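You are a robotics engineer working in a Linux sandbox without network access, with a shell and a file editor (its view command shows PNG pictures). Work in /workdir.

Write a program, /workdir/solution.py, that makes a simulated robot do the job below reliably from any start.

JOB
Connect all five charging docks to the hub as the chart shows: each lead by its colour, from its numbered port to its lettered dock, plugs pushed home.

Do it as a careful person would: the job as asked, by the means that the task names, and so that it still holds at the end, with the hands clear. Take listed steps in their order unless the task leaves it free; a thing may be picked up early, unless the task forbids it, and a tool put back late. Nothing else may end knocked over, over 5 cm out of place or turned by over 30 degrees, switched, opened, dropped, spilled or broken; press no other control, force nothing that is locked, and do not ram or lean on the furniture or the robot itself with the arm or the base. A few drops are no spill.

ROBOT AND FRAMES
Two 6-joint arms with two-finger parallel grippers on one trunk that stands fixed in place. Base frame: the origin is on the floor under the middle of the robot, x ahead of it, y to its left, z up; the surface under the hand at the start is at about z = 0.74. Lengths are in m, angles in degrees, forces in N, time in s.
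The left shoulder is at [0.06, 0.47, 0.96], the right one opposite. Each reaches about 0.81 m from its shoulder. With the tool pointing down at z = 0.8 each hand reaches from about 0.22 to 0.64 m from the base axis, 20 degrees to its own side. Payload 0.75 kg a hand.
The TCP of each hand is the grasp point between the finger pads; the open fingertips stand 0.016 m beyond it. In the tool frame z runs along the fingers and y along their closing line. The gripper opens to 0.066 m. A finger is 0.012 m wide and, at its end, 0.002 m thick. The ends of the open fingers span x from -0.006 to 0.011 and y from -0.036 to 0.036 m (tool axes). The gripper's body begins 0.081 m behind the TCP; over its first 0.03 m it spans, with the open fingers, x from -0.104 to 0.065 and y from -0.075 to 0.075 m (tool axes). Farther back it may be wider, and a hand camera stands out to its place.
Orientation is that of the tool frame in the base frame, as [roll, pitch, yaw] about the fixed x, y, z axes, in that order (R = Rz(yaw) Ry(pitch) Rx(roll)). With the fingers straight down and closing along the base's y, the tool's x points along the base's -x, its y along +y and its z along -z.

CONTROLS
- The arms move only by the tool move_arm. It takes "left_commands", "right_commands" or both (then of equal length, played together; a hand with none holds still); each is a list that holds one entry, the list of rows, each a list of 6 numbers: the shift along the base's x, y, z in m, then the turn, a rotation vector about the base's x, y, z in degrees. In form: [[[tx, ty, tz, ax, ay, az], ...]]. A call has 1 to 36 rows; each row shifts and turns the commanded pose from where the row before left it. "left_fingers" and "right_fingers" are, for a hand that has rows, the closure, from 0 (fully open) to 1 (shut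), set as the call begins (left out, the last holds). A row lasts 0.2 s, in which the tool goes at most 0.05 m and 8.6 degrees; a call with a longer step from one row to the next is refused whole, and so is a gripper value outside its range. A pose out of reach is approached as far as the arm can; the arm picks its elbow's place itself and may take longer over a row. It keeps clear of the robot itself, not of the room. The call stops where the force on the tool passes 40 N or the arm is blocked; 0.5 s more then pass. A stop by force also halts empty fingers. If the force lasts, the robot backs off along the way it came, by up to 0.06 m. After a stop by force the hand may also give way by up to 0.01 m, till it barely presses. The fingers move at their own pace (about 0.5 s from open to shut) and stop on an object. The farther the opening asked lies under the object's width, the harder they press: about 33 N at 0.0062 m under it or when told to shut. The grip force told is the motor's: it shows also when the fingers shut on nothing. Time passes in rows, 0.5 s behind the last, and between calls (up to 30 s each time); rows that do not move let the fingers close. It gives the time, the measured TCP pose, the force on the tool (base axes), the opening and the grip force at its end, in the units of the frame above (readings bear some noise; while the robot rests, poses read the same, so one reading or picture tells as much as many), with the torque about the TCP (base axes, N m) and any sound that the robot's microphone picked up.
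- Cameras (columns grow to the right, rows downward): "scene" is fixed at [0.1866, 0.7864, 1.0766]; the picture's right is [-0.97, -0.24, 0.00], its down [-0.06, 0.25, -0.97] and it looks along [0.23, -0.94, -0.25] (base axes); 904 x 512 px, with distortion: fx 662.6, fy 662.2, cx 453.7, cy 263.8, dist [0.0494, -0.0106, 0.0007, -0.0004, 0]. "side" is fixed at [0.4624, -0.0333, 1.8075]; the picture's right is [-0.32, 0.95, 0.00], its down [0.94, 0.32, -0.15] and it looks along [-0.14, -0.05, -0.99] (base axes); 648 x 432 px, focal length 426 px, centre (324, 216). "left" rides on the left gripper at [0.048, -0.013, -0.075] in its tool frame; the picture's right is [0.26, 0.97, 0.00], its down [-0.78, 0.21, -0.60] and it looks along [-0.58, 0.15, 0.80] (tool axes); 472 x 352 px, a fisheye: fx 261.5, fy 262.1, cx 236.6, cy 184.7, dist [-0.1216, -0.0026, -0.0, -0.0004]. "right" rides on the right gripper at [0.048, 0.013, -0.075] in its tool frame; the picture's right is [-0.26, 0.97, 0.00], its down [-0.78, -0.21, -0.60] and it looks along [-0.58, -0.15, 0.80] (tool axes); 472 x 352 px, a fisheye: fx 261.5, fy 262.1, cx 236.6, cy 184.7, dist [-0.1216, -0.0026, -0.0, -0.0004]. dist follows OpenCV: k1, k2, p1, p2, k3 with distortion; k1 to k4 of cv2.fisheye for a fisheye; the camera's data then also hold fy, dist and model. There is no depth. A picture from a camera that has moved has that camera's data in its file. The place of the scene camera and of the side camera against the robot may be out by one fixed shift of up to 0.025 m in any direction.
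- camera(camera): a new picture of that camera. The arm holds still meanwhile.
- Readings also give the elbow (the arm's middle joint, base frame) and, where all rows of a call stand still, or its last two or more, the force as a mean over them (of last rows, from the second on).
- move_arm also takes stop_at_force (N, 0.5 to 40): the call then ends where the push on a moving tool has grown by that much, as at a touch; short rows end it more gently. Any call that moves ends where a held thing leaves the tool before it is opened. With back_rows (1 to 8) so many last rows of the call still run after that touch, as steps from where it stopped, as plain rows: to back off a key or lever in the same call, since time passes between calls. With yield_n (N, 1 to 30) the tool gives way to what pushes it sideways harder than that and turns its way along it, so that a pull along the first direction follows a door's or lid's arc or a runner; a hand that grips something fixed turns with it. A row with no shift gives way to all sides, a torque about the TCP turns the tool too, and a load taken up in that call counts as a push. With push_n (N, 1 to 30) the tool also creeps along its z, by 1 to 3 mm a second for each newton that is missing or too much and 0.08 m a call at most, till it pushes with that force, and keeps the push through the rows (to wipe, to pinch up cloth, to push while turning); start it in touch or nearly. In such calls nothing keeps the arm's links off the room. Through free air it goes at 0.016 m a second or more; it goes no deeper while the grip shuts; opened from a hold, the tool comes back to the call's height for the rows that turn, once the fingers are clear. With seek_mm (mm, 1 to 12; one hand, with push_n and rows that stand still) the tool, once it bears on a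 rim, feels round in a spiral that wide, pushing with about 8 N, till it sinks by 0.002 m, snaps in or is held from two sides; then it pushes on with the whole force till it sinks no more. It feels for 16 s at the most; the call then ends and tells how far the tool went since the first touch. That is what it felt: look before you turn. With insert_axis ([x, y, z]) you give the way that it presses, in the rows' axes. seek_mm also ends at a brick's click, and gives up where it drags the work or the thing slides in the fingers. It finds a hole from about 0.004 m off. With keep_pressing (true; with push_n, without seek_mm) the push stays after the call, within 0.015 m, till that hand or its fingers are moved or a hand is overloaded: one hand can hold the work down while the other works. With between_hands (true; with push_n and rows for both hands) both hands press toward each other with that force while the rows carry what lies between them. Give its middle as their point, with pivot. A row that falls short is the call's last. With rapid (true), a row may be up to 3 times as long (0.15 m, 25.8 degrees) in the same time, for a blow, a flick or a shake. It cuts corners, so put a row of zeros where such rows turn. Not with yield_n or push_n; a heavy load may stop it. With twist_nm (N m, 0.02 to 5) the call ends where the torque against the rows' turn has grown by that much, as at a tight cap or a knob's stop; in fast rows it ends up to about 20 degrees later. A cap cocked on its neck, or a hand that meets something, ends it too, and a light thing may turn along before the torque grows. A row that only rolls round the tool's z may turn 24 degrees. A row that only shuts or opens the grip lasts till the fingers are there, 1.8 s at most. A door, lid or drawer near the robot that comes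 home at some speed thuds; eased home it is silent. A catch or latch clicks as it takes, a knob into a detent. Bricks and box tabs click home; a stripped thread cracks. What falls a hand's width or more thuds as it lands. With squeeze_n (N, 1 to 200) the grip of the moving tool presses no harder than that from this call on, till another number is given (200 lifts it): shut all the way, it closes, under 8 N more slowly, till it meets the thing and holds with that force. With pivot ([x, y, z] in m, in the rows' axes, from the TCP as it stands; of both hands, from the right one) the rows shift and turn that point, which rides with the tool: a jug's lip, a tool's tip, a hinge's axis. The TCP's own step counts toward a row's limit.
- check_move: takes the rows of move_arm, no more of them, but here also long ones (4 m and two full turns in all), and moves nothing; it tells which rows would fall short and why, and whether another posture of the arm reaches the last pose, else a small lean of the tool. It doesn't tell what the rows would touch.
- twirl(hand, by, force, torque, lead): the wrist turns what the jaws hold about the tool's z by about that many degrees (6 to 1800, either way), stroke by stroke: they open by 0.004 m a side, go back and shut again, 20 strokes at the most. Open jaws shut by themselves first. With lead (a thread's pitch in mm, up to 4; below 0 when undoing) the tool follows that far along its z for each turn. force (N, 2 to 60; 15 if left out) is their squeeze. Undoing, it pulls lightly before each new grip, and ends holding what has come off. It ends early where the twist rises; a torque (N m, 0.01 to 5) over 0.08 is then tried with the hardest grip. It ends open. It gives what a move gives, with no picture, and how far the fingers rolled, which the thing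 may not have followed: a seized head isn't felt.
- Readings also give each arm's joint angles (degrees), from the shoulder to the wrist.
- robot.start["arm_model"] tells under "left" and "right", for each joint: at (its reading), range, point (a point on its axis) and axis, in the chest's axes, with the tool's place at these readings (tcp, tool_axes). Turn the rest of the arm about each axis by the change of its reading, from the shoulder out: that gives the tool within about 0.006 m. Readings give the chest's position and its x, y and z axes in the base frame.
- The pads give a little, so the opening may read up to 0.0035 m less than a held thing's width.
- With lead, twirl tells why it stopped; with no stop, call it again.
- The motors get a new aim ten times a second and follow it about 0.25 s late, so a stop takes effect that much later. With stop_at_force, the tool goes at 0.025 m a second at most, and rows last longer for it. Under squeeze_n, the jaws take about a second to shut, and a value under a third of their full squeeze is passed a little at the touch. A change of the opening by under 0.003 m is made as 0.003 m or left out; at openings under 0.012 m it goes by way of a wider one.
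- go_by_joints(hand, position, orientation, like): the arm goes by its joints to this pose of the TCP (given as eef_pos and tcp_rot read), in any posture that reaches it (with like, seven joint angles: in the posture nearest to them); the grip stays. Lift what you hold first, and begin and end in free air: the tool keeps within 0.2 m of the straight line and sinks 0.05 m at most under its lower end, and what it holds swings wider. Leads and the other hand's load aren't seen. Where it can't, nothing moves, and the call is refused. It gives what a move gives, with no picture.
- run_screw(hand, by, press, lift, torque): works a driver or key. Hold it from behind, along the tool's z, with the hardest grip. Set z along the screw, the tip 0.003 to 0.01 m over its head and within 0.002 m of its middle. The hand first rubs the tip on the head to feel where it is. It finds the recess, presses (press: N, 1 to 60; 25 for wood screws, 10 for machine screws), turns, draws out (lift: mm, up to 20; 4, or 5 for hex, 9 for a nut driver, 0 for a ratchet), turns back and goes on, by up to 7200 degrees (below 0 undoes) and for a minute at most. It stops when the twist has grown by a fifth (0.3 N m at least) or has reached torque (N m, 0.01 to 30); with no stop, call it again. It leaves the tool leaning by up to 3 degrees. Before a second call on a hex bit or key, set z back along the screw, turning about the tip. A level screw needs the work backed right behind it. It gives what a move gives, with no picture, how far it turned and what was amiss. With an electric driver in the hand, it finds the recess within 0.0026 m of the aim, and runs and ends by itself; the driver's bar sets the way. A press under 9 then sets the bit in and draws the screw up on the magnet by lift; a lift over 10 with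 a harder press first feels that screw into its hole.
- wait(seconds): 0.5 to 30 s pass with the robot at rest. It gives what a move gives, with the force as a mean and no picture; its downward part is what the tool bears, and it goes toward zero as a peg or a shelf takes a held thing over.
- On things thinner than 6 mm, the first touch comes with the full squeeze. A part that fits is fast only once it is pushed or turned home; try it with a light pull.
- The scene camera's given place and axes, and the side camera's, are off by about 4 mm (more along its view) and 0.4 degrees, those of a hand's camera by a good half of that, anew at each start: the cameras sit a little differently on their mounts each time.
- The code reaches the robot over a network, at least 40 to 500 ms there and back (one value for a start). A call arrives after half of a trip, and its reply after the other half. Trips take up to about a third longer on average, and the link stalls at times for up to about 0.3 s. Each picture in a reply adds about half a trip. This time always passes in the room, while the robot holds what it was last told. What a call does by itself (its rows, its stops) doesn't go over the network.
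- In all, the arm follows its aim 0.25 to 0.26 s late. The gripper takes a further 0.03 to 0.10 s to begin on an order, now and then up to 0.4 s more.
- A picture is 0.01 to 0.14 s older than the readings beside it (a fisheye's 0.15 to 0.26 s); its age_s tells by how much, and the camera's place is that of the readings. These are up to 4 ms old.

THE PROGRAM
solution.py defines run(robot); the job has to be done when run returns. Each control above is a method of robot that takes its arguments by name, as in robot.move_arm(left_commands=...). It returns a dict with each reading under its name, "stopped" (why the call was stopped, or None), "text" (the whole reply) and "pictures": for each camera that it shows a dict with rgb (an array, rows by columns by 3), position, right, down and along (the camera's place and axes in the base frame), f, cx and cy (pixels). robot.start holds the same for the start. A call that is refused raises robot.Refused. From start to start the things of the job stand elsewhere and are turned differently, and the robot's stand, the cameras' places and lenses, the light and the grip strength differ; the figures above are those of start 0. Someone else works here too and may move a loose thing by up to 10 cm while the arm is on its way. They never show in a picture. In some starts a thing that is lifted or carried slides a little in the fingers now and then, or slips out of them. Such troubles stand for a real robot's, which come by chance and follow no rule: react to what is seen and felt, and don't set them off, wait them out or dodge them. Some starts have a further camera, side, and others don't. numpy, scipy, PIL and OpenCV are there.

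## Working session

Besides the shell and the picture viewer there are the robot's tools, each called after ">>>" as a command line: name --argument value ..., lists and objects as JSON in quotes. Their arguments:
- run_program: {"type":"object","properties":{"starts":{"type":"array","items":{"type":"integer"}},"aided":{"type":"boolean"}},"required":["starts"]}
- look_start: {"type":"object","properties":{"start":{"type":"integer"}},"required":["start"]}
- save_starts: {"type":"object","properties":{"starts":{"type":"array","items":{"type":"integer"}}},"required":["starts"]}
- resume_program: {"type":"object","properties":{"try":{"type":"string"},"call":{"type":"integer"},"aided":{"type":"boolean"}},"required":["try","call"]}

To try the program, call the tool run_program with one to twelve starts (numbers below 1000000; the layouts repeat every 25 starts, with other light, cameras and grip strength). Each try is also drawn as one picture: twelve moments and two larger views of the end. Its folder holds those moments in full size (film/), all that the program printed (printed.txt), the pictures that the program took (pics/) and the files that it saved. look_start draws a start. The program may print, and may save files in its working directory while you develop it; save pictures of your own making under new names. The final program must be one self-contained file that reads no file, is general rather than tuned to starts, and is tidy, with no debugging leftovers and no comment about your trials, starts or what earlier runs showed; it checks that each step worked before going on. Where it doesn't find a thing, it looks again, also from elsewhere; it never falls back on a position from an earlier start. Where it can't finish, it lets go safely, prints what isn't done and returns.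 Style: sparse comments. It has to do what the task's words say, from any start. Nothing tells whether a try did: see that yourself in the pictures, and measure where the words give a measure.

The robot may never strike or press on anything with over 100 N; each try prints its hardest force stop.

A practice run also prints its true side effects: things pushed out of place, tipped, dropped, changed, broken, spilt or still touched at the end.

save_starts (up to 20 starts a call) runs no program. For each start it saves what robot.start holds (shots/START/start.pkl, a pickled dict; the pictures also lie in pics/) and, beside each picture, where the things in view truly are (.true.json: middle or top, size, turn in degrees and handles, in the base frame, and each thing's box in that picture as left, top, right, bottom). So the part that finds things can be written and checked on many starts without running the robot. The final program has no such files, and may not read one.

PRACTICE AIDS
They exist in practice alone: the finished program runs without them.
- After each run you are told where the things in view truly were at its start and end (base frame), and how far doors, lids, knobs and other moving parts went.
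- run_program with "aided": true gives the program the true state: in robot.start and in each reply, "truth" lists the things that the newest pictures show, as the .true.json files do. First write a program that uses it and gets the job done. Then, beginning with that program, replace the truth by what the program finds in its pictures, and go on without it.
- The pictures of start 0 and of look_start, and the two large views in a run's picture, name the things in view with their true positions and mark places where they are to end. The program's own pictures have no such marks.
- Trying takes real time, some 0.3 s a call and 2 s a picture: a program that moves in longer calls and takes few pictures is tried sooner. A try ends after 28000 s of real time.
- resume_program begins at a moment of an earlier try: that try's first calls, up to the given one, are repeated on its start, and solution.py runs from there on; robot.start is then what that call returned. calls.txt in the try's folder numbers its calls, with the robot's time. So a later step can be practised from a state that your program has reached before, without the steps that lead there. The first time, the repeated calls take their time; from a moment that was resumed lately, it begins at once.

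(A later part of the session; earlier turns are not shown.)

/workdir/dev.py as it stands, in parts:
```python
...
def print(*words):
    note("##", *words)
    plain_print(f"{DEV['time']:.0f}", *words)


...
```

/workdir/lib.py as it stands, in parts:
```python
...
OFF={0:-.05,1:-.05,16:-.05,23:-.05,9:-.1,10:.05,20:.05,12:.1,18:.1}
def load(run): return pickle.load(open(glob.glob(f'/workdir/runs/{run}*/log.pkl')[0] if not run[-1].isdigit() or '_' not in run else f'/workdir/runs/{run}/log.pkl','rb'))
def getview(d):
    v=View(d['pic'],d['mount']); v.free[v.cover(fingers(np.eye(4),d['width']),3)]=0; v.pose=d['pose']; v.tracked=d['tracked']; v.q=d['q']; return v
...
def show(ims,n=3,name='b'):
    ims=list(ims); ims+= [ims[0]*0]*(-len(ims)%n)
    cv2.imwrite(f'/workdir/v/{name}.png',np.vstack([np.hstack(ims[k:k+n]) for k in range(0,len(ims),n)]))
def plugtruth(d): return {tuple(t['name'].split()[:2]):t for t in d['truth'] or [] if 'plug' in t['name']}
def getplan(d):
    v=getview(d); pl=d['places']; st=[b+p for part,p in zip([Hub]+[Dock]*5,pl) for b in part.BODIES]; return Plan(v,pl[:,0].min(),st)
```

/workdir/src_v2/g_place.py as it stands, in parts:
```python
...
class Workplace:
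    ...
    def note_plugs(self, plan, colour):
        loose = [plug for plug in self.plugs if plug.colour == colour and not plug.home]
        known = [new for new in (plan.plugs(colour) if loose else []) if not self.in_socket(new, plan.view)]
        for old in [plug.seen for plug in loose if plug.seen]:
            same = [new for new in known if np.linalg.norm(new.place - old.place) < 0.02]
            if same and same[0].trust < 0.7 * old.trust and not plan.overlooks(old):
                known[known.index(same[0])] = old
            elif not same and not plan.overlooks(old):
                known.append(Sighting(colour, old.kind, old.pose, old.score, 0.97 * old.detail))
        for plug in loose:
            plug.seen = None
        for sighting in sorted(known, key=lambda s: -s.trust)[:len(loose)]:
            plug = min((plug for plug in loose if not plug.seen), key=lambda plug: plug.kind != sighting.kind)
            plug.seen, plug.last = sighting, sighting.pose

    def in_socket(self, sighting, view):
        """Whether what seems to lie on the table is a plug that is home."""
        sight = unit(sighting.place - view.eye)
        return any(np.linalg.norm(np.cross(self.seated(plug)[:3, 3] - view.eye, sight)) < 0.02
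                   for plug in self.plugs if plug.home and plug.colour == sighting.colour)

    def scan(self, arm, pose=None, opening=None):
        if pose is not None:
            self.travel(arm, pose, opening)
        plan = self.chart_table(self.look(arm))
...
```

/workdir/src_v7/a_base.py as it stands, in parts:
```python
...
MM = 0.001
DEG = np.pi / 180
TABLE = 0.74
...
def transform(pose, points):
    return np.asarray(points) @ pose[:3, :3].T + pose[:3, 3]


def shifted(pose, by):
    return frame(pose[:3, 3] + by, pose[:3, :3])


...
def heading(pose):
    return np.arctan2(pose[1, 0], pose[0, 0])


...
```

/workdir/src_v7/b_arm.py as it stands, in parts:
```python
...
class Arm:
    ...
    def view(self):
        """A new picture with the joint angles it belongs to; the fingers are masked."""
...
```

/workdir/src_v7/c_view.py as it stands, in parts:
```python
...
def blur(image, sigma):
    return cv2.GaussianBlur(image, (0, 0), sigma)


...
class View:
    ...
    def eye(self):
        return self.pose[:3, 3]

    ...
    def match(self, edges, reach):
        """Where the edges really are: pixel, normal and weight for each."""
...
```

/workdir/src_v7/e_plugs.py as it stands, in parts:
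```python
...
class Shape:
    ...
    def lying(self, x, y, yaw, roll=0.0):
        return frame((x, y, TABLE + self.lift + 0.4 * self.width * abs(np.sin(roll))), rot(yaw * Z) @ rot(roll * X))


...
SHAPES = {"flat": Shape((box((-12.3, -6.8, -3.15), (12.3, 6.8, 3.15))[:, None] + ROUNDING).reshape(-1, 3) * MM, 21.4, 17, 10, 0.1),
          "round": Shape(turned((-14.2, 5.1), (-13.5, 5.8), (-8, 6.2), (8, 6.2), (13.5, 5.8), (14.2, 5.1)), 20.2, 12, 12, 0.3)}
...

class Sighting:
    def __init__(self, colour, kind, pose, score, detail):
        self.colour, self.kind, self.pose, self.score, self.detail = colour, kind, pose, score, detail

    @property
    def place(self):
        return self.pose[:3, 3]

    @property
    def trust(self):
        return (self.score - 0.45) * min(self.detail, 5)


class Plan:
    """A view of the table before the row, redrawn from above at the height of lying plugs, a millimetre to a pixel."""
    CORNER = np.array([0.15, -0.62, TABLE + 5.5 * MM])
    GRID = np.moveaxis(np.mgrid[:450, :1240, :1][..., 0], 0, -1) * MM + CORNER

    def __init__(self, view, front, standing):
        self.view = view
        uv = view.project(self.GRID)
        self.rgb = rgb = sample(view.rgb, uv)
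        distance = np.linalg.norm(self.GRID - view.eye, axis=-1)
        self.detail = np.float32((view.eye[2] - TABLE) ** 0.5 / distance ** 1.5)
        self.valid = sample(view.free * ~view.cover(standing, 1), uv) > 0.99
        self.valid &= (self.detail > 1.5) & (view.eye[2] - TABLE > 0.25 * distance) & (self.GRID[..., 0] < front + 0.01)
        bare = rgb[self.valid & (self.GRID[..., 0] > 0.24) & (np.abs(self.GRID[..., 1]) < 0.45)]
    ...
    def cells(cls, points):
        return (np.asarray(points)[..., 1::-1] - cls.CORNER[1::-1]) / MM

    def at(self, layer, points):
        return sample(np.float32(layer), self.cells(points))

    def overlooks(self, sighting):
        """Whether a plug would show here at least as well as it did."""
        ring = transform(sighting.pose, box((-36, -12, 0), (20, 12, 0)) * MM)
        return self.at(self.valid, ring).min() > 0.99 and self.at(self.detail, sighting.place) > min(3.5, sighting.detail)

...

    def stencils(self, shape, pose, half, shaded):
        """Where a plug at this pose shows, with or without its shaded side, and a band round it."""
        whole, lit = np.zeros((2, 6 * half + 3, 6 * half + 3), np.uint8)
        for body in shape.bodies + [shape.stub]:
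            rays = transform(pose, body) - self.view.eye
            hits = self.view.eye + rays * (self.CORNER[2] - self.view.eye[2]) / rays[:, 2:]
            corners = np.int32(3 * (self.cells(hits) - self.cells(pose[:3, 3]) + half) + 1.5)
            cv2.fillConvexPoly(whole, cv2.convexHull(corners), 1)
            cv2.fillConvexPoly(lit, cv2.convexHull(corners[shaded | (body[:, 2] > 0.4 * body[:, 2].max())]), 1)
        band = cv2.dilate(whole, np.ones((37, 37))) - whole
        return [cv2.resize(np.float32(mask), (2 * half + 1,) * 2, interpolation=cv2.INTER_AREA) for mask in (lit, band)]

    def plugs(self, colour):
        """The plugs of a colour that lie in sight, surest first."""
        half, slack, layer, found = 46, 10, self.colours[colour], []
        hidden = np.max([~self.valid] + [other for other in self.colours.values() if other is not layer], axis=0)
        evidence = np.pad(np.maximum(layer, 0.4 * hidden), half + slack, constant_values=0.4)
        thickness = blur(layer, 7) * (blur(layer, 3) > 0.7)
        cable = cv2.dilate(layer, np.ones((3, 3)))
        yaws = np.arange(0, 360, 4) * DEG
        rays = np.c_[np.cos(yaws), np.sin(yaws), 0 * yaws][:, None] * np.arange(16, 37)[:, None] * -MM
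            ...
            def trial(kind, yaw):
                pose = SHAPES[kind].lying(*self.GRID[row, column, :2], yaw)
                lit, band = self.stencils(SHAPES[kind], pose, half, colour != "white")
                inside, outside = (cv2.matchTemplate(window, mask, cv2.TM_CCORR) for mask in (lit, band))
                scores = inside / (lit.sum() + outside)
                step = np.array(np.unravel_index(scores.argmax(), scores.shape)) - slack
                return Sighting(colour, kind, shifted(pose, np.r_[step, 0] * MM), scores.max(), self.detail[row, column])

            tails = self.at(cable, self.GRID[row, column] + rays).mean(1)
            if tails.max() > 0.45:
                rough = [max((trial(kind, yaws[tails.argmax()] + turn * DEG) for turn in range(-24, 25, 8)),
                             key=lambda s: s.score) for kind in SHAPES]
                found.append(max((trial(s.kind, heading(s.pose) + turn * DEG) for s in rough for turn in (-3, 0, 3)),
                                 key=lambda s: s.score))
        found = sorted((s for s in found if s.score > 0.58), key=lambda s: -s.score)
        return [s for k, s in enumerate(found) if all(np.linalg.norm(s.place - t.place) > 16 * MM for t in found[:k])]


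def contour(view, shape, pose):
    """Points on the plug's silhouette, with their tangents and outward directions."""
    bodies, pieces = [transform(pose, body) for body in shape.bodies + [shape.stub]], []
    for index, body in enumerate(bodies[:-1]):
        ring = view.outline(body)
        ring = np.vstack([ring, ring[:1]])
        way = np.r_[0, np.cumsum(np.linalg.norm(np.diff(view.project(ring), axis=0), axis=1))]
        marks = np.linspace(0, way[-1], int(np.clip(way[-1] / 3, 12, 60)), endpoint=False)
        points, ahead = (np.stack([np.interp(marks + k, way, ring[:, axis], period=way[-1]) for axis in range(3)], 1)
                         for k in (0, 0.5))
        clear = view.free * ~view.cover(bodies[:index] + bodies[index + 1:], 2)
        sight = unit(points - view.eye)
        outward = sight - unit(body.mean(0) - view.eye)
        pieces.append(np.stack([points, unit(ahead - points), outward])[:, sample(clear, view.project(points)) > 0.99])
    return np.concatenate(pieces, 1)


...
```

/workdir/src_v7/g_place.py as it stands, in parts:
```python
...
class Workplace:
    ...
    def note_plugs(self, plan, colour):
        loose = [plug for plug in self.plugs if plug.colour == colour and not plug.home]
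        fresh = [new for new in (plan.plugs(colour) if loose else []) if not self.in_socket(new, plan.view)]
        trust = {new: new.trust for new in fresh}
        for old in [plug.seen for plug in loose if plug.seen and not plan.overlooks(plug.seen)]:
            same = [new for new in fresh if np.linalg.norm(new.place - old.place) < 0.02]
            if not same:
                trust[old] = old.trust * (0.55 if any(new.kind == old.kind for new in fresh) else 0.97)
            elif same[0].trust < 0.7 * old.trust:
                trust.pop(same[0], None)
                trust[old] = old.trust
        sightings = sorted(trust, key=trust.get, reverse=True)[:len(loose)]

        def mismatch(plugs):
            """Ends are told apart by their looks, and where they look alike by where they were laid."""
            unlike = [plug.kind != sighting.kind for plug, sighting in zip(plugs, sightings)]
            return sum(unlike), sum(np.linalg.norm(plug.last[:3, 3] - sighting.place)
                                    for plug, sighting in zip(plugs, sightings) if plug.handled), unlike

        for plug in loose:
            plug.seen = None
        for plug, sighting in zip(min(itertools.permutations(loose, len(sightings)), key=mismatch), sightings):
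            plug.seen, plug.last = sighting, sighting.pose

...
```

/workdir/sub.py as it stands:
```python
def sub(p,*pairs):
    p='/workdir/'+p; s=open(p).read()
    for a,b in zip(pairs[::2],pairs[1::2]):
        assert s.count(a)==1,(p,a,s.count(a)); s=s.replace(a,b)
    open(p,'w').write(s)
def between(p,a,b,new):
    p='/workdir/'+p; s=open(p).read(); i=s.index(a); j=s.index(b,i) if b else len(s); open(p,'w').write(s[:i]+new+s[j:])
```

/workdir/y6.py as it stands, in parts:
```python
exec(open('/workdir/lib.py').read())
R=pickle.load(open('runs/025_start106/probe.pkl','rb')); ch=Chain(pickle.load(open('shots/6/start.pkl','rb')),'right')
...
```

View /workdir/v/b.png

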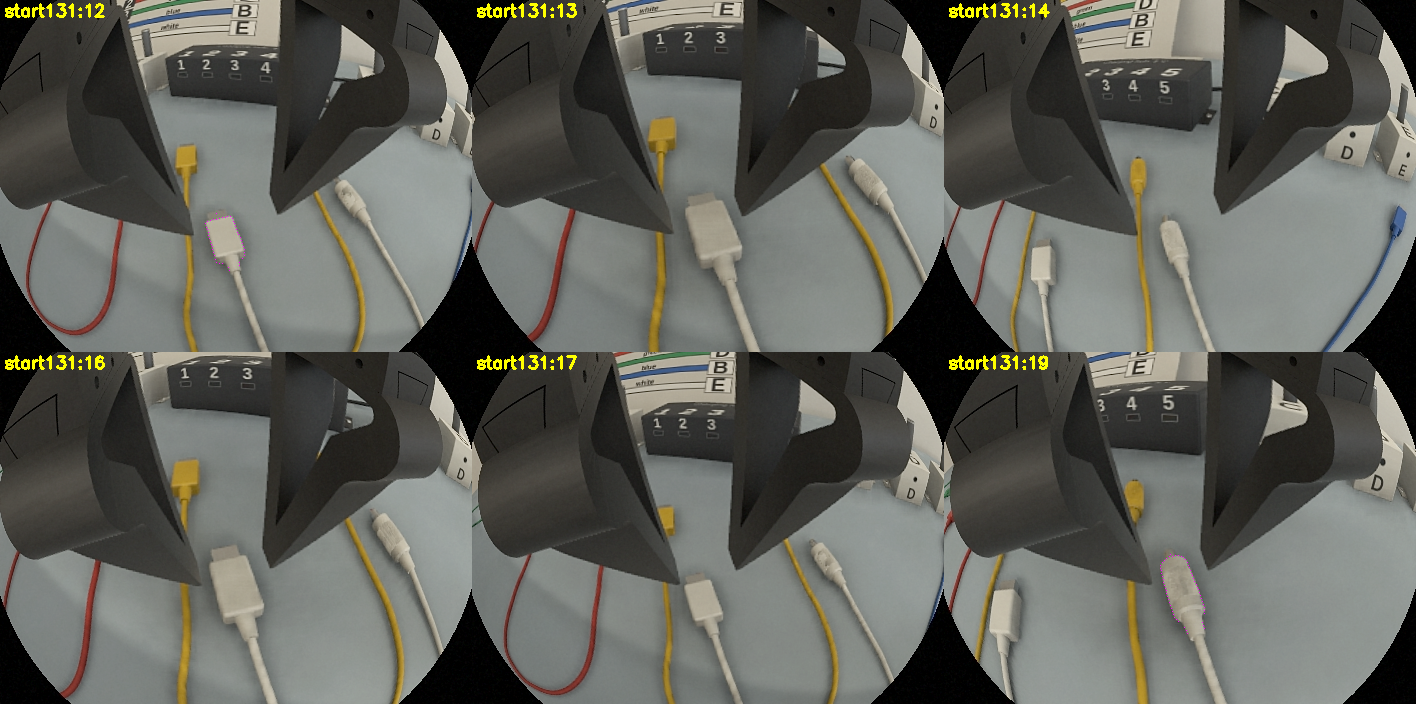

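```bash
cd /workdir; cat > z1.py <<'E'
exec(open('/workdir/lib.py').read())
run,idx=sys.argv[1].split(':'); D=load(run); ims=[]; col=sys.argv[2]; x0,x1,y0,y1=map(float,sys.argv[3:7])
for i in map(int,idx.split(',')):
    d=D['views'][i]; p=getplan(d)
    print(i,[(s.kind,(s.place[:2]*1000).round(),round(heading(s.pose)/DEG),round(float(s.score),2),round(float(s.detail),1)) for s in p.plugs(col)], p.neutral)
    c0=Plan.cells(np.array([x0,y0,0])).astype(int); c1=Plan.cells(np.array([x1,y1,0])).astype(int)
    a=p.rgb[c0[1]:c1[1],c0[0]:c1[0],::-1]; b=np.repeat(p.colours[col][c0[1]:c1[1],c0[0]:c1[0],None]*255,3,2)
    ims.append(cv2.resize(np.clip(np.vstack([a[::-1,::-1],b[::-1,::-1]]),0,255).astype(np.uint8),None,fx=2,fy=2))
show(ims,len(ims))
E
python3 z1.py 028_start131:12,13,14,16,17 white 0.28 0.43 -0.17 -0.04
```

```text
12 [('flat', array([336., -70.]), 36, 0.78, 5.9), ('round', array([ 389., -142.]), 35, 0.75, 4.6)] [111.5 117.4 113. ]
13 [('flat', array([ 387., -142.]), 37, 0.77, 5.3), ('flat', array([336., -70.]), 37, 0.75, 8.6)] [101.7 106.3 102.5]
14 [('round', array([ 390., -142.]), 36, 0.81, 5.8), ('flat', array([336., -71.]), 36, 0.77, 5.0)] [115.4 120.6 117. ]
16 [('flat', array([ 388., -141.]), 37, 0.77, 5.5), ('flat', array([336., -70.]), 36, 0.74, 8.7)] [104.2 109.5 105.9]
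17 [('round', array([ 389., -142.]), 36, 0.79, 4.6), ('flat', array([336., -70.]), 36, 0.75, 5.9)] [104.  109.1 105. ]
```

View /workdir/v/b.png

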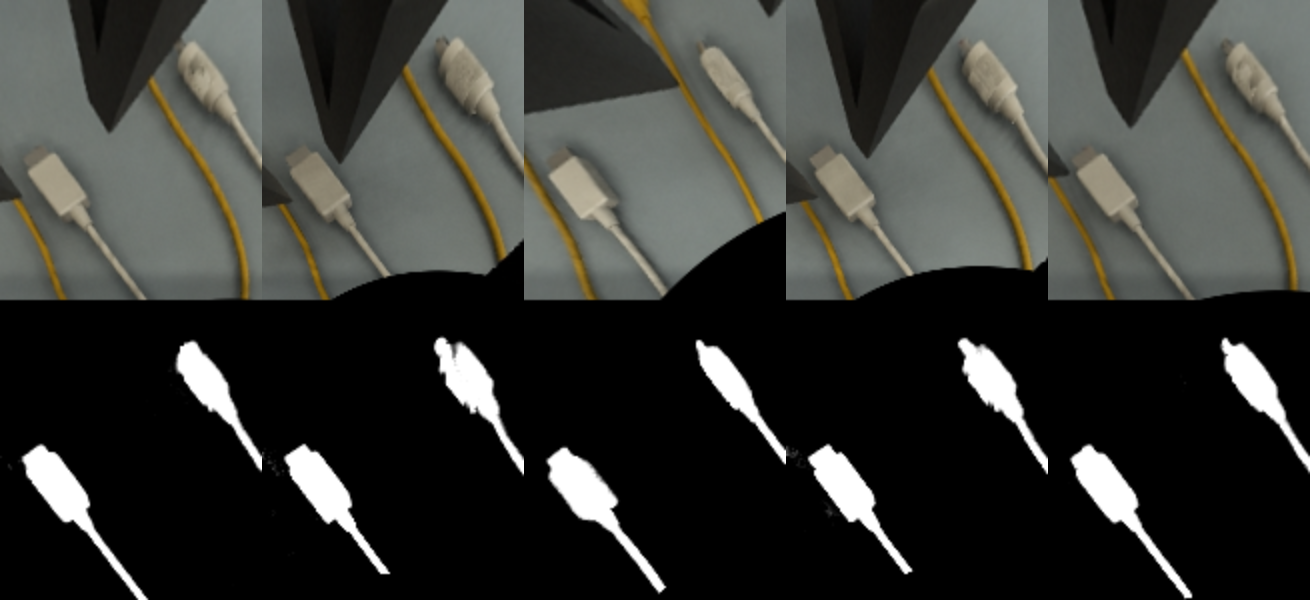

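```bash
cd /workdir; cat > z2.py <<'E'
exec(open('/workdir/lib.py').read())
import inspect
src=open('/workdir/src/e_plugs.py').read()
a=src.index('    def plugs(self, colour):'); b=src.index('def contour')
body=src[a:b].replace('def plugs(self, colour)','def plugs2(self, colour, sh)').replace('colour != "white")','sh)')
body=body.replace('''                found.append(max((trial(s.kind, heading(s.pose) + turn * DEG) for s in rough for turn in (-3, 0, 3)),
                                 key=lambda s: s.score))''','''                fine=[max((trial(s.kind, heading(s.pose) + turn * DEG) for turn in (-3, 0, 3)),key=lambda s: s.score) for s in rough]
                best=max(fine,key=lambda s:s.score); best.both=[s.score for s in fine]; found.append(best)''').replace('0.58','0.5')
exec('class P2(Plan):\n'+body); Plan.plugs2=P2.plugs2
rows=[]
for run in sys.argv[2:]:
  for f in sorted(glob.glob(f'runs/{run}*/log.pkl')):
    D=pickle.load(open(f,'rb'))
    for i,d in enumerate(D['views'][:70]):
        T=plugtruth(d)
        loose={k:t for k,t in T.items() if k[0]=='white' and t['centre'][2]<0.748}
        if not loose or len(d['places'])<1 or not d['tracked']: continue
        v=getview(d)
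        if not any(np.linalg.norm(np.array(t['centre'])-v.eye)<0.3 for t in loose.values()): continue
        p=getplan(d)
        if p.neutral is None: continue
        A,B=p.plugs2('white',False),p.plugs2('white',True)
        for k,t in loose.items():
            g=lambda L:next((s for s in L if np.linalg.norm(s.place[:2]-t['centre'][:2])<0.02),None)
            a,b=g(A),g(B)
            if a and b:
                r=np.array(t['centre'])-v.eye; side=abs(r@a.pose[:3,1])/abs(r[2])
                rows.append((k[1]=='round',a.detail,side,*a.both,*b.both,i))
pickle.dump(np.array(rows,float),open(sys.argv[1],'wb'))
E
(python3 z2.py v/z2a.pkl 022 020 &  python3 z2.py v/z2b.pkl 023 021; wait) 2>&1 | tail; cat > z3.py <<'E'
import pickle,numpy as np
R=np.vstack([pickle.load(open(f'v/z2{k}.pkl','rb')) for k in 'ab'])
print(len(R))
for lo,hi in ((1.5,2.5),(2.5,3),(3,3.5),(3.5,4),(4,5),(5,7),(7,12)):
  for s0,s1 in ((0,.4),(.4,9)):
    m=(R[:,1]>=lo)&(R[:,1]<hi)&(R[:,2]>=s0)&(R[:,2]<s1)&(R[:,3:7].max(1)>0.58); r=R[m]; t=r[:,0]>0
    out=[]
    for name,f,o in (('lit',r[:,3],r[:,4]),('all',r[:,5],r[:,6]),('max',np.maximum(r[:,3],r[:,5]),np.maximum(r[:,4],r[:,6]))):
        out.append(f'{name} r→f {((f>o)&t).sum():2d} f→r {((f<o)&~t).sum():2d} sc {np.mean(np.where(t,o,f)) if len(r) else 0:.2f}')
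    print(lo,hi,s0,f'n {t.sum():3d}/{(~t).sum():3d}',' | '.join(out))
E
python3 z3.py
```

```text
643
1.5 2.5 0 n   0/  0 lit r→f  0 f→r  0 sc 0.00 | all r→f  0 f→r  0 sc 0.00 | max r→f  0 f→r  0 sc 0.00
1.5 2.5 0.4 n  19/  7 lit r→f  4 f→r  0 sc 0.77 | all r→f  0 f→r  3 sc 0.71 | max r→f  1 f→r  0 sc 0.79
2.5 3 0 n  15/ 14 lit r→f  0 f→r  0 sc 0.83 | all r→f  0 f→r  0 sc 0.78 | max r→f  0 f→r  0 sc 0.83
2.5 3 0.4 n  18/ 28 lit r→f  2 f→r  0 sc 0.80 | all r→f  0 f→r  9 sc 0.73 | max r→f  0 f→r  0 sc 0.81
3 3.5 0 n  13/ 14 lit r→f  0 f→r  0 sc 0.79 | all r→f  0 f→r  0 sc 0.78 | max r→f  0 f→r  0 sc 0.80
3 3.5 0.4 n  49/ 17 lit r→f  6 f→r  0 sc 0.76 | all r→f  0 f→r  6 sc 0.70 | max r→f  1 f→r  2 sc 0.77
3.5 4 0 n  11/ 16 lit r→f  0 f→r  3 sc 0.74 | all r→f  0 f→r  3 sc 0.74 | max r→f  0 f→r  3 sc 0.75
3.5 4 0.4 n  41/ 23 lit r→f 11 f→r  2 sc 0.73 | all r→f  0 f→r 20 sc 0.68 | max r→f  5 f→r  2 sc 0.75
4 5 0 n   5/ 21 lit r→f  0 f→r  0 sc 0.73 | all r→f  0 f→r  4 sc 0.73 | max r→f  0 f→r  0 sc 0.74
4 5 0.4 n  72/ 17 lit r→f  4 f→r  0 sc 0.77 | all r→f  0 f→r 12 sc 0.74 | max r→f  1 f→r  0 sc 0.77
5 7 0 n  29/ 75 lit r→f  0 f→r  0 sc 0.79 | all r→f  0 f→r  1 sc 0.79 | max r→f  0 f→r  1 sc 0.79
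5 7 0.4 n  50/  9 lit r→f  5 f→r  0 sc 0.77 | all r→f  0 f→r  4 sc 0.75 | max r→f  3 f→r  0 sc 0.78
7 12 0 n  27/ 42 lit r→f  0 f→r  0 sc 0.81 | all r→f  0 f→r  0 sc 0.80 | max r→f  0 f→r  0 sc 0.81
7 12 0.4 n   4/  1 lit r→f  0 f→r  0 sc 0.81 | all r→f  0 f→r  1 sc 0.79 | max r→f  0 f→r  0 sc 0.81
```

```bash
cd /workdir; for r in 028_start143 028_start126; do n=$(grep -n "does not go" runs/$r/notes.txt | head -1 | cut -d: -f1); s=$(awk -v n=$n 'NR<n && /^the /{l=NR} END{print l}' runs/$r/notes.txt); echo == $r; sed -n "${s},$((n+3))p" runs/$r/notes.txt | cut -c1-130 | sed 's/  */ /g' | grep -v "^ push 4 "; done
```

```text
== 028_start143
the white lead's round plug E right 22 from [325. -54. 746.] 0 via None
 [view 96 call 345 t 533 right fit 0.40]
 locate round score 0.77 det 5.4 share 0.92 clutter 0 [334.5 -69.1 746.4] -48.8 roll 0.0 moved [ 9.5 -15.1 0.4]
 [view 97 call 347 t 537 right fit 0.52]
 locate round score 0.84 det 7.7 share 0.75 clutter 0 [334.9 -67.5 747.2] -48.9 roll 0.0 moved [-0.1 2.5 1.2]
 cover 0
 down [1. 0.7 0.7] [-1.7 -3.9 5.2]
 [view 98 call 352 t 543 right fit 0.51]
 wide 0.55 0.60 [ 3.9 0. -0.7 -0.1 -0.2 0.2]
 inspect share 0.55 [ 2.9 0.1 -0. -0.1 0.6 0. ] w 10.6
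 [view 99 call 354 t 547 right fit 0.50]
 wide 0.42 0.31 [ 2.8 0.1 0. -0. -3.4 0.3]
 inspect share 0.42 [ 2.5 0.1 0.2 -0. -0.7 -0.2] w 10.6
 [view 100 call 356 t 550 right fit 0.55]
 wide 0.44 0.41 [ 2.6 -0.1 -0.3 -0. -1.6 -0.3]
 inspect share 0.44 [ 2.1 0. 0.1 -0. -0.3 -0.5] w 10.6
 aim [0. 0. 0.] tip [-5.6 0.6 0. ] lead [ 0. -0. 0.5] 0.0
 touch [-4.3 1. -0.1]
 push 12 [-4.1 1.4 -0.1] [-16.8 -1.6 5.7] 
 [view 101 call 364 t 560 right fit 0.55]
 wide 0.40 0.23 [ 2.6 0.1 0.3 -0. -6.3 -0.1]
 inspect share 0.40 [ 2.3 0.1 0.1 -0.1 -0.5 -0.7] w 10.9
 aim [ 0. -0.5 0.2] tip [-4.9 0.1 0.5] lead [ 0. -0.4 0.5] 0.0
 touch [-2.5 0.5 -0.8]
 push 12 [-1.3 0.3 -0.4] [-10.7 1.2 -1.1] 
 push 17 [-0.3 0.8 -0.5] [-18.7 0.3 2.8] 
 push 21 [ 0.7 0.5 -0.6] [-22.3 2.4 4.8] 
 push 24 [ 0.9 0.7 -0.9] [-27.4 -1.2 5.5] 
 push 27 [ 1.2 0.8 -1.1] [-28.8 0.3 4.2] 
 push 30 [ 1.9 0.8 -1.3] [-28.8 0.6 2.5] 
 push 32 [ 3.6 0.9 -1.2] [-29.5 0.9 3. ] 
 [view 102 call 378 t 578 right fit 0.56]
 wide 0.58 0.49 [-0.5 -0.1 -0.4 -0.1 -2.2 0. ]
 inspect share 0.58 [-0.7 0. -0.1 -0.1 -0.2 -0.2] w 10.9
 aim [ 0. 0. -1.] tip [-4.2 0.2 -1.2] lead [ 0. -0.7 0.9] 0.0
 touch [-2.3 0. -1.3]
 push 12 [-0.4 0.4 -1.2] [-19.1 -1.6 3.4] 
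 push 17 [-0.1 0.6 -1.2] [-20.6 -0.5 3.9] 
 [view 103 call 387 t 590 right fit 0.55]
 wide 0.52 0.45 [-1. -0.1 -0.8 -0. -3.1 -0.2]
 inspect share 0.52 [-1.1 0.1 -0.2 -0. -0.3 -0.4] w 10.6
 aim [ 0. -0.2 0. ] tip [-4.8 0.1 -0.5] lead [ 0. -0.7 1. ] 0.0
 touch [-2.9 0.5 -0.8]
 push 12 [-1.7 0.6 -0.6] [-13.3 0.1 -1.2] 
 push 17 [-0.4 0.5 -0.7] [-14.5 0.8 -1.3] 
 push 21 [ 0.3 0.8 -0.6] [-22.6 0.1 3.4] 
 push 24 [ 0.7 1. -0.8] [-27.7 -0.4 4. ] 
 push 27 [ 1.3 1. -1.3] [-28. 1.1 3.9] 
 push 30 [ 2.8 1.1 -1.3] [-30.9 0.3 1. ] 
 push 32 [ 4. 1.5 -1.3] [-30.6 1.1 1.9] 
 [view 104 call 401 t 609 right fit 0.56]
 wide 0.60 0.53 [-4.9 0.1 0.6 -0. -1.2 -0.4]
 inspect share 0.60 [-4.2 -0. -0.1 -0.1 -0.3 -0.3] w 10.9
 aim [ 0. -0.2 -0.5] tip [-4.9 -0. 0.8] lead [ 0. -1. 1.3] 0.0
 touch [-1.8 -0.2 -0.7]
 push 12 [-1.1 0.1 -0.7] [-9.8 1.1 -1.3] 
 push 17 [ 0.6 0.3 -0.8] [-15.4 2.4 1.1] 
 push 21 [ 1.2 0.3 -0.5] [-21.5 0. 3.4] 
 push 24 [ 1.7 0.4 -0.5] [-25.9 0.9 5.3] 
 push 27 [ 2.1 0.6 -1. ] [-28.5 -1.3 6.6] 
 push 30 [ 2.4 0.7 -1. ] [-30.7 1.3 4.2] 
 push 32 [ 3.1 0.8 -1.1] [-30.8 2.4 2.5] 
 [view 105 call 416 t 631 right fit 0.46]
 [view 106 call 420 t 637 right fit 0.62]
## the white lead's round plug does not go into its socket
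the white lead's round plug E right 28 from [332. -63. 746.] -49 via None
 [view 107 call 422 t 640 right fit 0.61]
 locate round score 0.83 det 5.5 share 0.87 clutter 0 [331.4 -62.4 746.4] -51.0 roll 0.0 moved [-0.6 0.6 0.4]
== 028_start126
the red lead's round plug A left 8 from [425. 68. 746.] 69 via None
 [view 81 call 310 t 397 left fit 0.53]
 locate round score 0.79 det 5.7 share 0.93 clutter 0 [426. 68.2 745.4] 69.0 roll 0.0 moved [ 1. 0.2 -0.6]
 [view 82 call 312 t 399 left fit 0.43]
 locate round score 0.82 det 8.2 share 0.93 clutter 0 [426.4 69. 744.6] 69.0 roll 0.0 moved [ 0.4 1. -1.4]
 cover 0
 down [ 1.8 -2.6 1.2] [-3.8 5.4 1.5]
 [view 83 call 317 t 404 left fit 0.54]
 inspect share 0.78 [-1.3 -0.3 -0.5 -0. 0.7 0. ] w 10.6
 [view 84 call 319 t 409 left fit 0.64]
 inspect share 0.75 [-1.3 -0.2 -0.4 -0. 0.5 0.5] w 10.6
 [view 85 call 321 t 411 left fit 0.69]
 inspect share 0.78 [-1.3 -0.2 -0.5 -0. 0.5 0.3] w 10.6
 aim [0. 0. 0.] tip [-5.4 -1.3 0.5] lead [0. 0. 0.5] 0.0
 touch [-3.6 -0.1 -1. ]
 push 12 [-1.1 0.1 -0.5] [-14. 1.4 1. ] 
 push 17 [-0.5 0.4 -0.7] [-20.6 1.4 3.7] 
 push 21 [-0.2 0.6 -0.7] [-18.7 -1.4 4.3] 
 push 24 [ 0.4 0.8 -0.7] [-23.8 -2.9 2.8] 
 push 27 [ 0.6 1. -0.7] [-23.7 -3.6 3.4] 
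 push 30 [ 1.1 1.1 -1.1] [-27.2 -0.2 2.8] 
 push 32 [ 2.5 0.9 -0.9] [-25.7 -2.6 1.2] 
 [view 86 call 335 t 427 left fit 0.69]
 inspect share 0.86 [-3. -0.2 -0.5 -0. 0.2 0.6] w 10.6
 aim [ 0. 0. -0.5] tip [-3.8 -0.7 1.6] lead [0. 0. 0.9] 0.0
 touch [-1.8 0.2 -0.4]
 push 12 [ 0.3 0.4 -0. ] [-10.9 -0.8 0.6] 
 push 17 [0.6 0.5 0.1] [-17.5 0. 0.4] 
 push 21 [ 1.2 0.7 -0.2] [-17.3 -3.4 3.6] 
 push 24 [ 1.3 0.9 -0.2] [-24.6 -0.8 2.8] 
 push 27 [ 1.7 1.1 -0.1] [-26.8 -2.3 1.8] 
 push 30 [ 1.9 1. -0.1] [-28. -2.8 2.5] 
 push 32 [ 2.8 0.9 -0.2] [-27.3 -1.7 3.7] 
 [view 87 call 349 t 443 left fit 0.70]
 inspect share 0.88 [-3.9 -0.1 -0.5 -0.1 0.7 0.3] w 10.6
 aim [ 0. 0. -0.8] tip [-5.6 -0.6 -0.1] lead [ 0. -0. 0.8] 0.0
 touch [-2.7 -0. -0.7]
 push 12 [ 0.5 0.5 -0.5] [-16.3 1.6 4.9] 
 push 17 [ 1.5 0.6 -0.4] [-16.4 -1.7 4.7] 
 push 21 [ 1.7 0.7 -0.5] [-23.8 -0.6 5. ] 
 push 24 [ 2. 0.9 -0.6] [-24.4 -2.2 5.5] 
 push 27 [ 2.2 1. -0.8] [-26.9 -1.6 5.3] 
 push 30 [ 3.1 0.9 -1. ] [-28.5 -0.4 3.6] 
 push 32 [ 4.1 1. -0.7] [-28.1 -1.8 0.5] 
 [view 88 call 364 t 463 left fit 0.51]
 [view 89 call 368 t 468 left fit 0.49]
## the red lead's round plug does not go into its socket
the red lead's round plug A left 15 from [425. 66. 746.] 68 via None
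 [view 90 call 370 t 470 left fit 0.61]
 locate round score 0.85 det 5.5 share 0.95 clutter 0 [425.5 66.6 745.4] 67.1 roll 0.0 moved [ 0.5 0.6 -0.6]
```

```bash
cd /workdir; for r in 028_start143 028_start126; do n=$(grep -n "does not go" runs/$r/notes.txt | head -1 | cut -d: -f1); echo == $r; sed -n "$((n+3)),$((n+32))p" runs/$r/notes.txt | cut -c1-130 | sed 's/  */ /g' | grep -v "view"; done; python3 - <<'E'
import glob,re,collections
C=collections.Counter()
for f in sorted(glob.glob('/workdir/runs/02[238]_*/notes.txt')):
    cur=None
    for l in open(f):
        m=re.match(r"the (\w+) lead's (\w+) plug \S+ (\w+) (-?\d+) from",l)
        if m: cur=m.group(2); n=0
        if l.strip().startswith('aim'): n+=1
        if 'SNAP' in l: C[cur,n]+=1; C[cur,'push',int(l.split()[1])]+=1
        if 'does not go' in l: C[cur,'fail']+=1
for k in sorted(C,key=str): print(k,C[k],end='; ')
E
```

```text
== 028_start143
 locate round score 0.83 det 5.5 share 0.87 clutter 0 [331.4 -62.4 746.4] -51.0 roll 0.0 moved [-0.6 0.6 0.4]
 locate round score 0.87 det 7.5 share 0.83 clutter 0 [332. -62.9 746.2] -50.5 roll 0.0 moved [0. 0.1 0.2]
 cover 0
 down [0.4 0.1 0. ] [-1.6 1.2 6.3]
 wide 0.52 0.49 [ 3. 0.1 -0.3 -0. 2.7 -0.2]
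 inspect share 0.52 [ 1.6 0. -0. -0. 0.5 0.5] w 10.9
 wide 0.42 0.41 [ 2.2 0.1 -0. -0.1 0.5 0.2]
 inspect share 0.42 [ 1.7 0.1 0. -0.1 0.2 0.1] w 10.6
 wide 0.45 0.44 [ 1.8 0.2 0.5 -0. 0.5 0.3]
 inspect share 0.45 [ 1.6 0.1 0.2 0. -0.3 -0. ] w 10.6
 aim [0. 0. 0.] tip [-4.8 0.6 -0.2] lead [ 0. -0. 0.5] 0.0
 touch [-4.9 2.1 -3.2]
 push 4 [-4.8 2.2 -3.7] [-6.5 1.8 1.8] 
 push 12 [-4.9 2.1 -4.1] [-11.6 2.6 -0.2] 
 wide 0.45 0.41 [ 2. 0.2 0.4 -0. -0.8 0.8]
 inspect share 0.45 [ 2. 0.1 0.2 -0. -0.3 0.5] w 10.6
 aim [0. 0. 0.] tip [-4.8 0.5 1.7] lead [ 0. -0.7 1.2] 0.0
 touch [-2.7 0.8 1. ]
 push 4 [-1.1 0.9 1.5] [-6.4 -0.1 1.7] 
 push 12 [0.4 1. 1.4] [-15.4 -1.1 2.6] 
 push 17 [5. 1. 1.8] [-12.9 3. 0.2] SNAP 
 home [5. 0.7 1.7] [-8.9 -3.2 6.8]
 gap white round share 0.72 colour 1.00 [-2.2 0.2 -0. ]
 [over 15]
== 028_start126
 locate round score 0.85 det 5.5 share 0.95 clutter 0 [425.5 66.6 745.4] 67.1 roll 0.0 moved [ 0.5 0.6 -0.6]
 locate round score 0.85 det 8.0 share 0.92 clutter 0 [425.9 67.5 744.1] 66.7 roll 0.0 moved [-0.1 0.5 -1.9]
 cover 0
 down [ 0.3 -0.2 -0.7] [ 1.4 -0.4 1.5]
 inspect share 0.89 [-0.8 -0.1 -0.3 0. 0.6 0.1] w 10.6
 inspect share 0.83 [-0.4 -0.1 -0.4 -0. 0.9 0.4] w 10.6
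 inspect share 0.82 [-0.5 -0.1 -0.3 -0. 0.9 0.4] w 10.6
 aim [0. 0. 0.] tip [-4. 0.4 -0.2] lead [0. 0. 0.5] 0.0
 touch [-3.1 -0.4 -0.2]
 push 4 [-1.6 -0.2 0.3] [-4.2 -0.6 0.1] 
 push 12 [-0.1 0.3 0.2] [-9.5 -2.8 -0.7] 
 push 17 [1.3 0.3 0.1] [-16.8 -1.1 2.7] 
 push 21 [5.5 0.5 0.3] [-16.8 -3. -0.1] SNAP 
 home [ 5.7 -0.1 0.1] [-3.2 0.3 3.3]
 gap red round share 0.93 colour 1.00 [0.6 0.3 0. ]
 [over 12]
the green lead's round plug D left 8 from [293. 196. 746.] -44 via (array([313.4, -50. ]), -56)
 locate round score 0.81 det 5.6 share 0.86 clutter 0 [293.2 195.5 745.9] -43.8 roll 0.0 moved [ 0.2 -0.5 -0.1]
 locate round score 0.80 det 8.1 share 0.87 clutter 0 [293.5 195.9 746.2] -44.1 roll 0.0 moved [ 0.5 -0.1 0.2]
 cover 0
 down [ 0.4 1.8 -1.1] [-3. 5.9 9. ]
 inspect share 0.82 [ 1.1 0.1 0.3 -0. -0.4 -0.3] w 10.6
('flat', 'push', 17) 17; ('flat', 'push', 21) 68; ('flat', 'push', 24) 30; ('flat', 'push', 27) 4; ('flat', 1) 92; ('flat', 2) 21; ('flat', 3) 3; ('flat', 4) 2; ('flat', 5) 1; ('round', 'fail') 2; ('round', 'push', 17) 11; ('round', 'push', 21) 87; ('round', 'push', 24) 18; ('round', 'push', 30) 1; ('round', 'push', 32) 1; ('round', 1) 109; ('round', 2) 5; ('round', 3) 2; ('round', 4) 2; 
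```

```bash
cd /workdir; cat sub.py; grep -n "Sighting(\|seen\.kind\|new\.kind\|old\.kind\|sighting\.kind\|sighting\.colour" src/*.py *.py | grep -v "^solution\|^[a-oq-y][0-9]\.py" | cut -c1-190
```

```text
def sub(p,*pairs):
    p='/workdir/'+p; s=open(p).read()
    for a,b in zip(pairs[::2],pairs[1::2]):
        assert s.count(a)==1,(p,a,s.count(a)); s=s.replace(a,b)
    open(p,'w').write(s)
def between(p,a,b,new):
    p='/workdir/'+p; s=open(p).read(); i=s.index(a); j=s.index(b,i) if b else len(s); open(p,'w').write(s[:i]+new+s[j:])
src/e_plugs.py:158:                return Sighting(colour, kind, shifted(pose, np.r_[step, 0] * MM), scores.max(), self.detail[row, column])
src/g_place.py:141:                trust[old] = old.trust * (0.55 if any(new.kind == old.kind for new in fresh) else 0.97)
src/g_place.py:149:            unlike = [plug.kind != sighting.kind for plug, sighting in zip(plugs, sightings)]
src/g_place.py:162:                   for plug in self.plugs if plug.home and plug.colour == sighting.colour)
src/h_hand.py:85:        note("  locate", seen.kind, f"score {seen.score:.2f} det {seen.detail:.1f} share {share:.2f} clutter {self.clutter(pose):.0f}", pose[:3, 3] * 1000, heading(pose) / D
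p1.py:13:    else: p.seen=Sighting(p.colour,p.kind,pose,0.9,4); p.last=pose
resume.py:28:            p.seen = Sighting(*key, d["seen"][key], 0.75, 3)
```

```bash
cd /workdir; python3 - <<'E'
from sub import *
between('src/e_plugs.py','class Sighting:','    @property\n    def place','''class Sighting:
    """A plug seen on the table; flatness is the evidence that it is flat rather than round."""

    def __init__(self, colour, pose, score, detail, flatness):
        self.colour, self.pose, self.score, self.detail, self.flatness = colour, pose, score, detail, flatness

    @property
    def kind(self):
        return "flat" if self.flatness > 0 else "round"

''')
between('src/e_plugs.py','    def stencils(self','def contour','''    def stencils(self, shape, pose, shaded):
        """Where a plug at this pose shows, with or without its shaded side, and a band round it."""
        whole, lit = np.zeros((2, 6 * self.HALF + 3, 6 * self.HALF + 3), np.uint8)
        for body in shape.bodies + [shape.stub]:
            rays = transform(pose, body) - self.view.eye
            hits = self.view.eye + rays * (self.CORNER[2] - self.view.eye[2]) / rays[:, 2:]
            corners = np.int32(3 * (self.cells(hits) - self.cells(pose[:3, 3]) + self.HALF) + 1.5)
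            cv2.fillConvexPoly(whole, cv2.convexHull(corners), 1)
            cv2.fillConvexPoly(lit, cv2.convexHull(corners[shaded | (body[:, 2] > 0.4 * body[:, 2].max())]), 1)
        band = cv2.dilate(whole, np.ones((37, 37))) - whole
        return [cv2.resize(np.float32(mask), (2 * self.HALF + 1,) * 2, interpolation=cv2.INTER_AREA) for mask in (lit, band)]

    def match(self, colour, shape, window, place, yaw):
        """The best score of a plug of this shape near a place and a heading, and its pose.

        The shaded side of a white plug may or may not pass for white.
        """
        def trial(pose, shaded):
            lit, band = self.stencils(shape, pose, shaded)
            inside, around = (cv2.matchTemplate(window, mask, cv2.TM_CCORR) for mask in (lit, band))
            scores = inside / (lit.sum() + around)
            step = np.array(np.unravel_index(scores.argmax(), scores.shape)) - self.SLACK
            return scores.max(), shifted(pose, np.r_[step, 0] * MM)

        for turns in (range(-24, 25, 8), (-3, 0, 3)):
            score, pose = max((trial(shape.lying(*place[:2], yaw + turn * DEG), shaded)
                               for turn in turns for shaded in {True, colour != "white"}), key=first)
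            yaw = heading(pose)
        return score, pose

    def plugs(self, colour):
        """The plugs of a colour that lie in sight, surest first."""
        margin, layer, found = self.HALF + self.SLACK, self.colours[colour], []
        hidden = np.max([~self.valid] + [other for other in self.colours.values() if other is not layer], axis=0)
        evidence = np.pad(np.maximum(layer, 0.4 * hidden), margin, constant_values=0.4)
        thickness = blur(layer, 7) * (blur(layer, 3) > 0.7)
        cable = cv2.dilate(layer, np.ones((3, 3)))
        yaws = np.arange(0, 360, 4) * DEG
        rays = np.c_[np.cos(yaws), np.sin(yaws), 0 * yaws][:, None] * np.arange(16, 37)[:, None] * -MM
        for _ in range(5):
            row, column = np.unravel_index(thickness.argmax(), thickness.shape)
            if thickness[row, column] < 0.35:
                break
            cv2.circle(thickness, (int(column), int(row)), 20, 0, -1)
            place, detail = self.GRID[row, column], self.detail[row, column]
            tails = self.at(cable, place + rays).mean(1)
            if tails.max() > 0.45:
                window = evidence[row:, column:][:2 * margin + 1, :2 * margin + 1]
                fits = {kind: self.match(colour, shape, window, place, yaws[tails.argmax()]) for kind, shape in SHAPES.items()}
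                score, pose = max(fits.values(), key=first)
                slant = (place - self.view.eye) @ pose[:3, 1] / (self.view.eye[2] - TABLE)
                flatness = (fits["flat"][0] - fits["round"][0]) * detail / (1 + (slant / 0.4) ** 2)
                found.append(Sighting(colour, pose, score, detail, flatness))
        found = sorted((s for s in found if s.score > 0.58), key=lambda s: -s.score)
        return [s for k, s in enumerate(found) if all(np.linalg.norm(s.place - t.place) > 16 * MM for t in found[:k])]


''')
sub('src/e_plugs.py','''[..., 0], 0, -1) * MM + CORNER
''','''[..., 0], 0, -1) * MM + CORNER
    HALF, SLACK = 46, 10
''')
between('src/g_place.py','        for old in [plug.seen for plug in loose if plug.seen and not','        for plug in loose:\n            plug.seen = None','''        for old in [plug.seen for plug in loose if plug.seen]:
            same = next((new for new in fresh if np.linalg.norm(new.place - old.place) < 0.02), None)
            if same:
                same.flatness = old.flatness = same.flatness + 0.7 * old.flatness
            if plan.overlooks(old):
                continue
            if not same:
                trust[old] = old.trust * (0.55 if any(new.kind == old.kind for new in fresh) else 0.97)
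            elif same.trust < 0.7 * old.trust:
                trust.pop(same, None)
                trust[old] = old.trust
        sightings = sorted(trust, key=trust.get, reverse=True)[:len(loose)]

        def mismatch(plugs):
            """Ends are told apart by their looks, and where they look alike by where they were laid."""
            pairs = list(zip(plugs, sightings))
            unlike = [abs(sighting.flatness) for plug, sighting in pairs if plug.kind != sighting.kind]
            strayed = [np.linalg.norm(plug.last[:3, 3] - sighting.place) for plug, sighting in pairs if plug.handled]
            return len(unlike), sum(strayed), sum(unlike)

''')
E
grep -n "first\b" src/*.py | cut -c1-150
```

```text
src/a_base.py:138:        first, last = self.solve(start, q), self.solve(end, q)
src/a_base.py:139:        shares = np.linspace(0, 1, int(np.abs(last - first)[3:].max() / (50 * DEG)) + 2)[1:-1]
src/a_base.py:140:        return [frame(start[:3, 3] + share * (end - start)[:3, 3], self.forward(first + share * (last - first))[0][:3, :3])
src/d_bench.py:8:        first, second = (along + 1) % 3, (along + 2) % 3
src/d_bench.py:11:            line[:, first], line[:, second] = ends[i, first], ends[j, second]
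src/d_bench.py:12:            faces = np.eye(3)[[first, second]] * [[2 * i - 1], [2 * j - 1]]
src/d_bench.py:65:        self.first = {arm: k * self.SIZE for k, arm in enumerate(arms)}
src/d_bench.py:82:        own = (self.state if state is None else state)[self.first[arm]:][:self.SIZE]
src/d_bench.py:105:        jacobian[:, self.first[view.arm]:][:, :self.SIZE] = by_own
src/d_bench.py:112:        local = np.arange(self.SIZE)[self.LOCAL] + self.first[view.arm]
src/e_plugs.py:108:    def crossings(self, first, second):
src/e_plugs.py:109:        """Where two leads cross, each place with a value: above 0 if the first runs unbroken, below 0 if the second."""
src/e_plugs.py:110:        layers = [blur(self.colours[colour], 1.5) for colour in (first, second)]
src/e_plugs.py:157:                               for turn in turns for shaded in {True, colour != "white"}), key=first)
src/e_plugs.py:162:        """The plugs of a colour that lie in sight, surest first."""
src/e_plugs.py:180:                score, pose = max(fits.values(), key=first)
src/h_hand.py:212:        """Presses ahead, lightly at first and firmly once the tip has entered; tells whether it has.
src/i_order.py:28:    Leads with short ways come first, and flat plugs before round ones. Plugs that a lead would sweep or cover are set
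src/i_order.py:45:    def footprint(self, first, second):
src/i_order.py:47:        depth = 0.19 * np.sqrt(max(0.1, 1 - (np.linalg.norm(first[:2, 3] - second[:2, 3]) / self.LENGTH) ** 2))
src/i_order.py:48:        return np.array([behind(pose, back) for pose in (first, second) for back in (-0.015, depth)])
src/i_order.py:97:        """On which side of its lead's other end a plug lies; in doubt, as it first did."""
src/i_order.py:140:        """The next move of a plug, or of its lead's other end where that has to go first."""
src/i_order.py:165:        """The loose plugs that a move would sweep or cover, the outermost first."""
src/i_order.py:227:        """A move that takes a plug out of the way of the leads before it, or first what lies on its lead."""
src/i_order.py:256:            first = self.uncover(plug, move.spot)
src/i_order.py:257:            plug.asides += not first
src/i_order.py:258:            return first or move
src/i_order.py:262:        first = move and self.uncover(move.errand.plug, self.target(move))
src/i_order.py:264:            if not first and other.colour not in self.waiting:
src/i_order.py:265:                first = self.set_aside(other)
src/i_order.py:266:        return first or move
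src/j_job.py:38:        """Looks for a plug, first near where it was."""
src/j_job.py:47:    def crossings(self, planner, first, second):
src/j_job.py:48:        """Looks where two leads cross; gives for each place the lead on top, the place nearest to the plugs first."""
src/j_job.py:49:        near = np.array([behind(self.pose_of(end), back) for lead, other in ((first, second), (second, first))
src/j_job.py:55:            for place, value in plan.crossings(first[0].colour, second[0].colour) if plan else ():
src/j_job.py:59:        if len(near) > 4: note("crossing", first[0].colour, second[0].colour, [(round(p[0] * 100), round(p[1] * 100), round(float(v), 
src/j_job.py:61:        places = sorted(evidence, key=lambda place: sum(self.nearest(lead, place)[0] for lead in (first, second)))
src/j_job.py:62:        return [(place, first if evidence[place] > 0 else second) for place in places if abs(evidence[place]) > least]
src/j_job.py:68:    def sort_out(self, planner, first, second):
src/j_job.py:69:        """Finds which of two leads lies on top; where they are hooked together, lifts one off the first crossing."""
src/j_job.py:71:            crossings = self.crossings(planner, first, second)
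src/j_job.py:75:            self.upper[frozenset((first[0].colour, second[0].colour))] = under[0].colour
src/j_job.py:183:        for first, second in itertools.combinations(planner.leads, 2):
src/j_job.py:184:            self.sort_out(planner, first, second)
```

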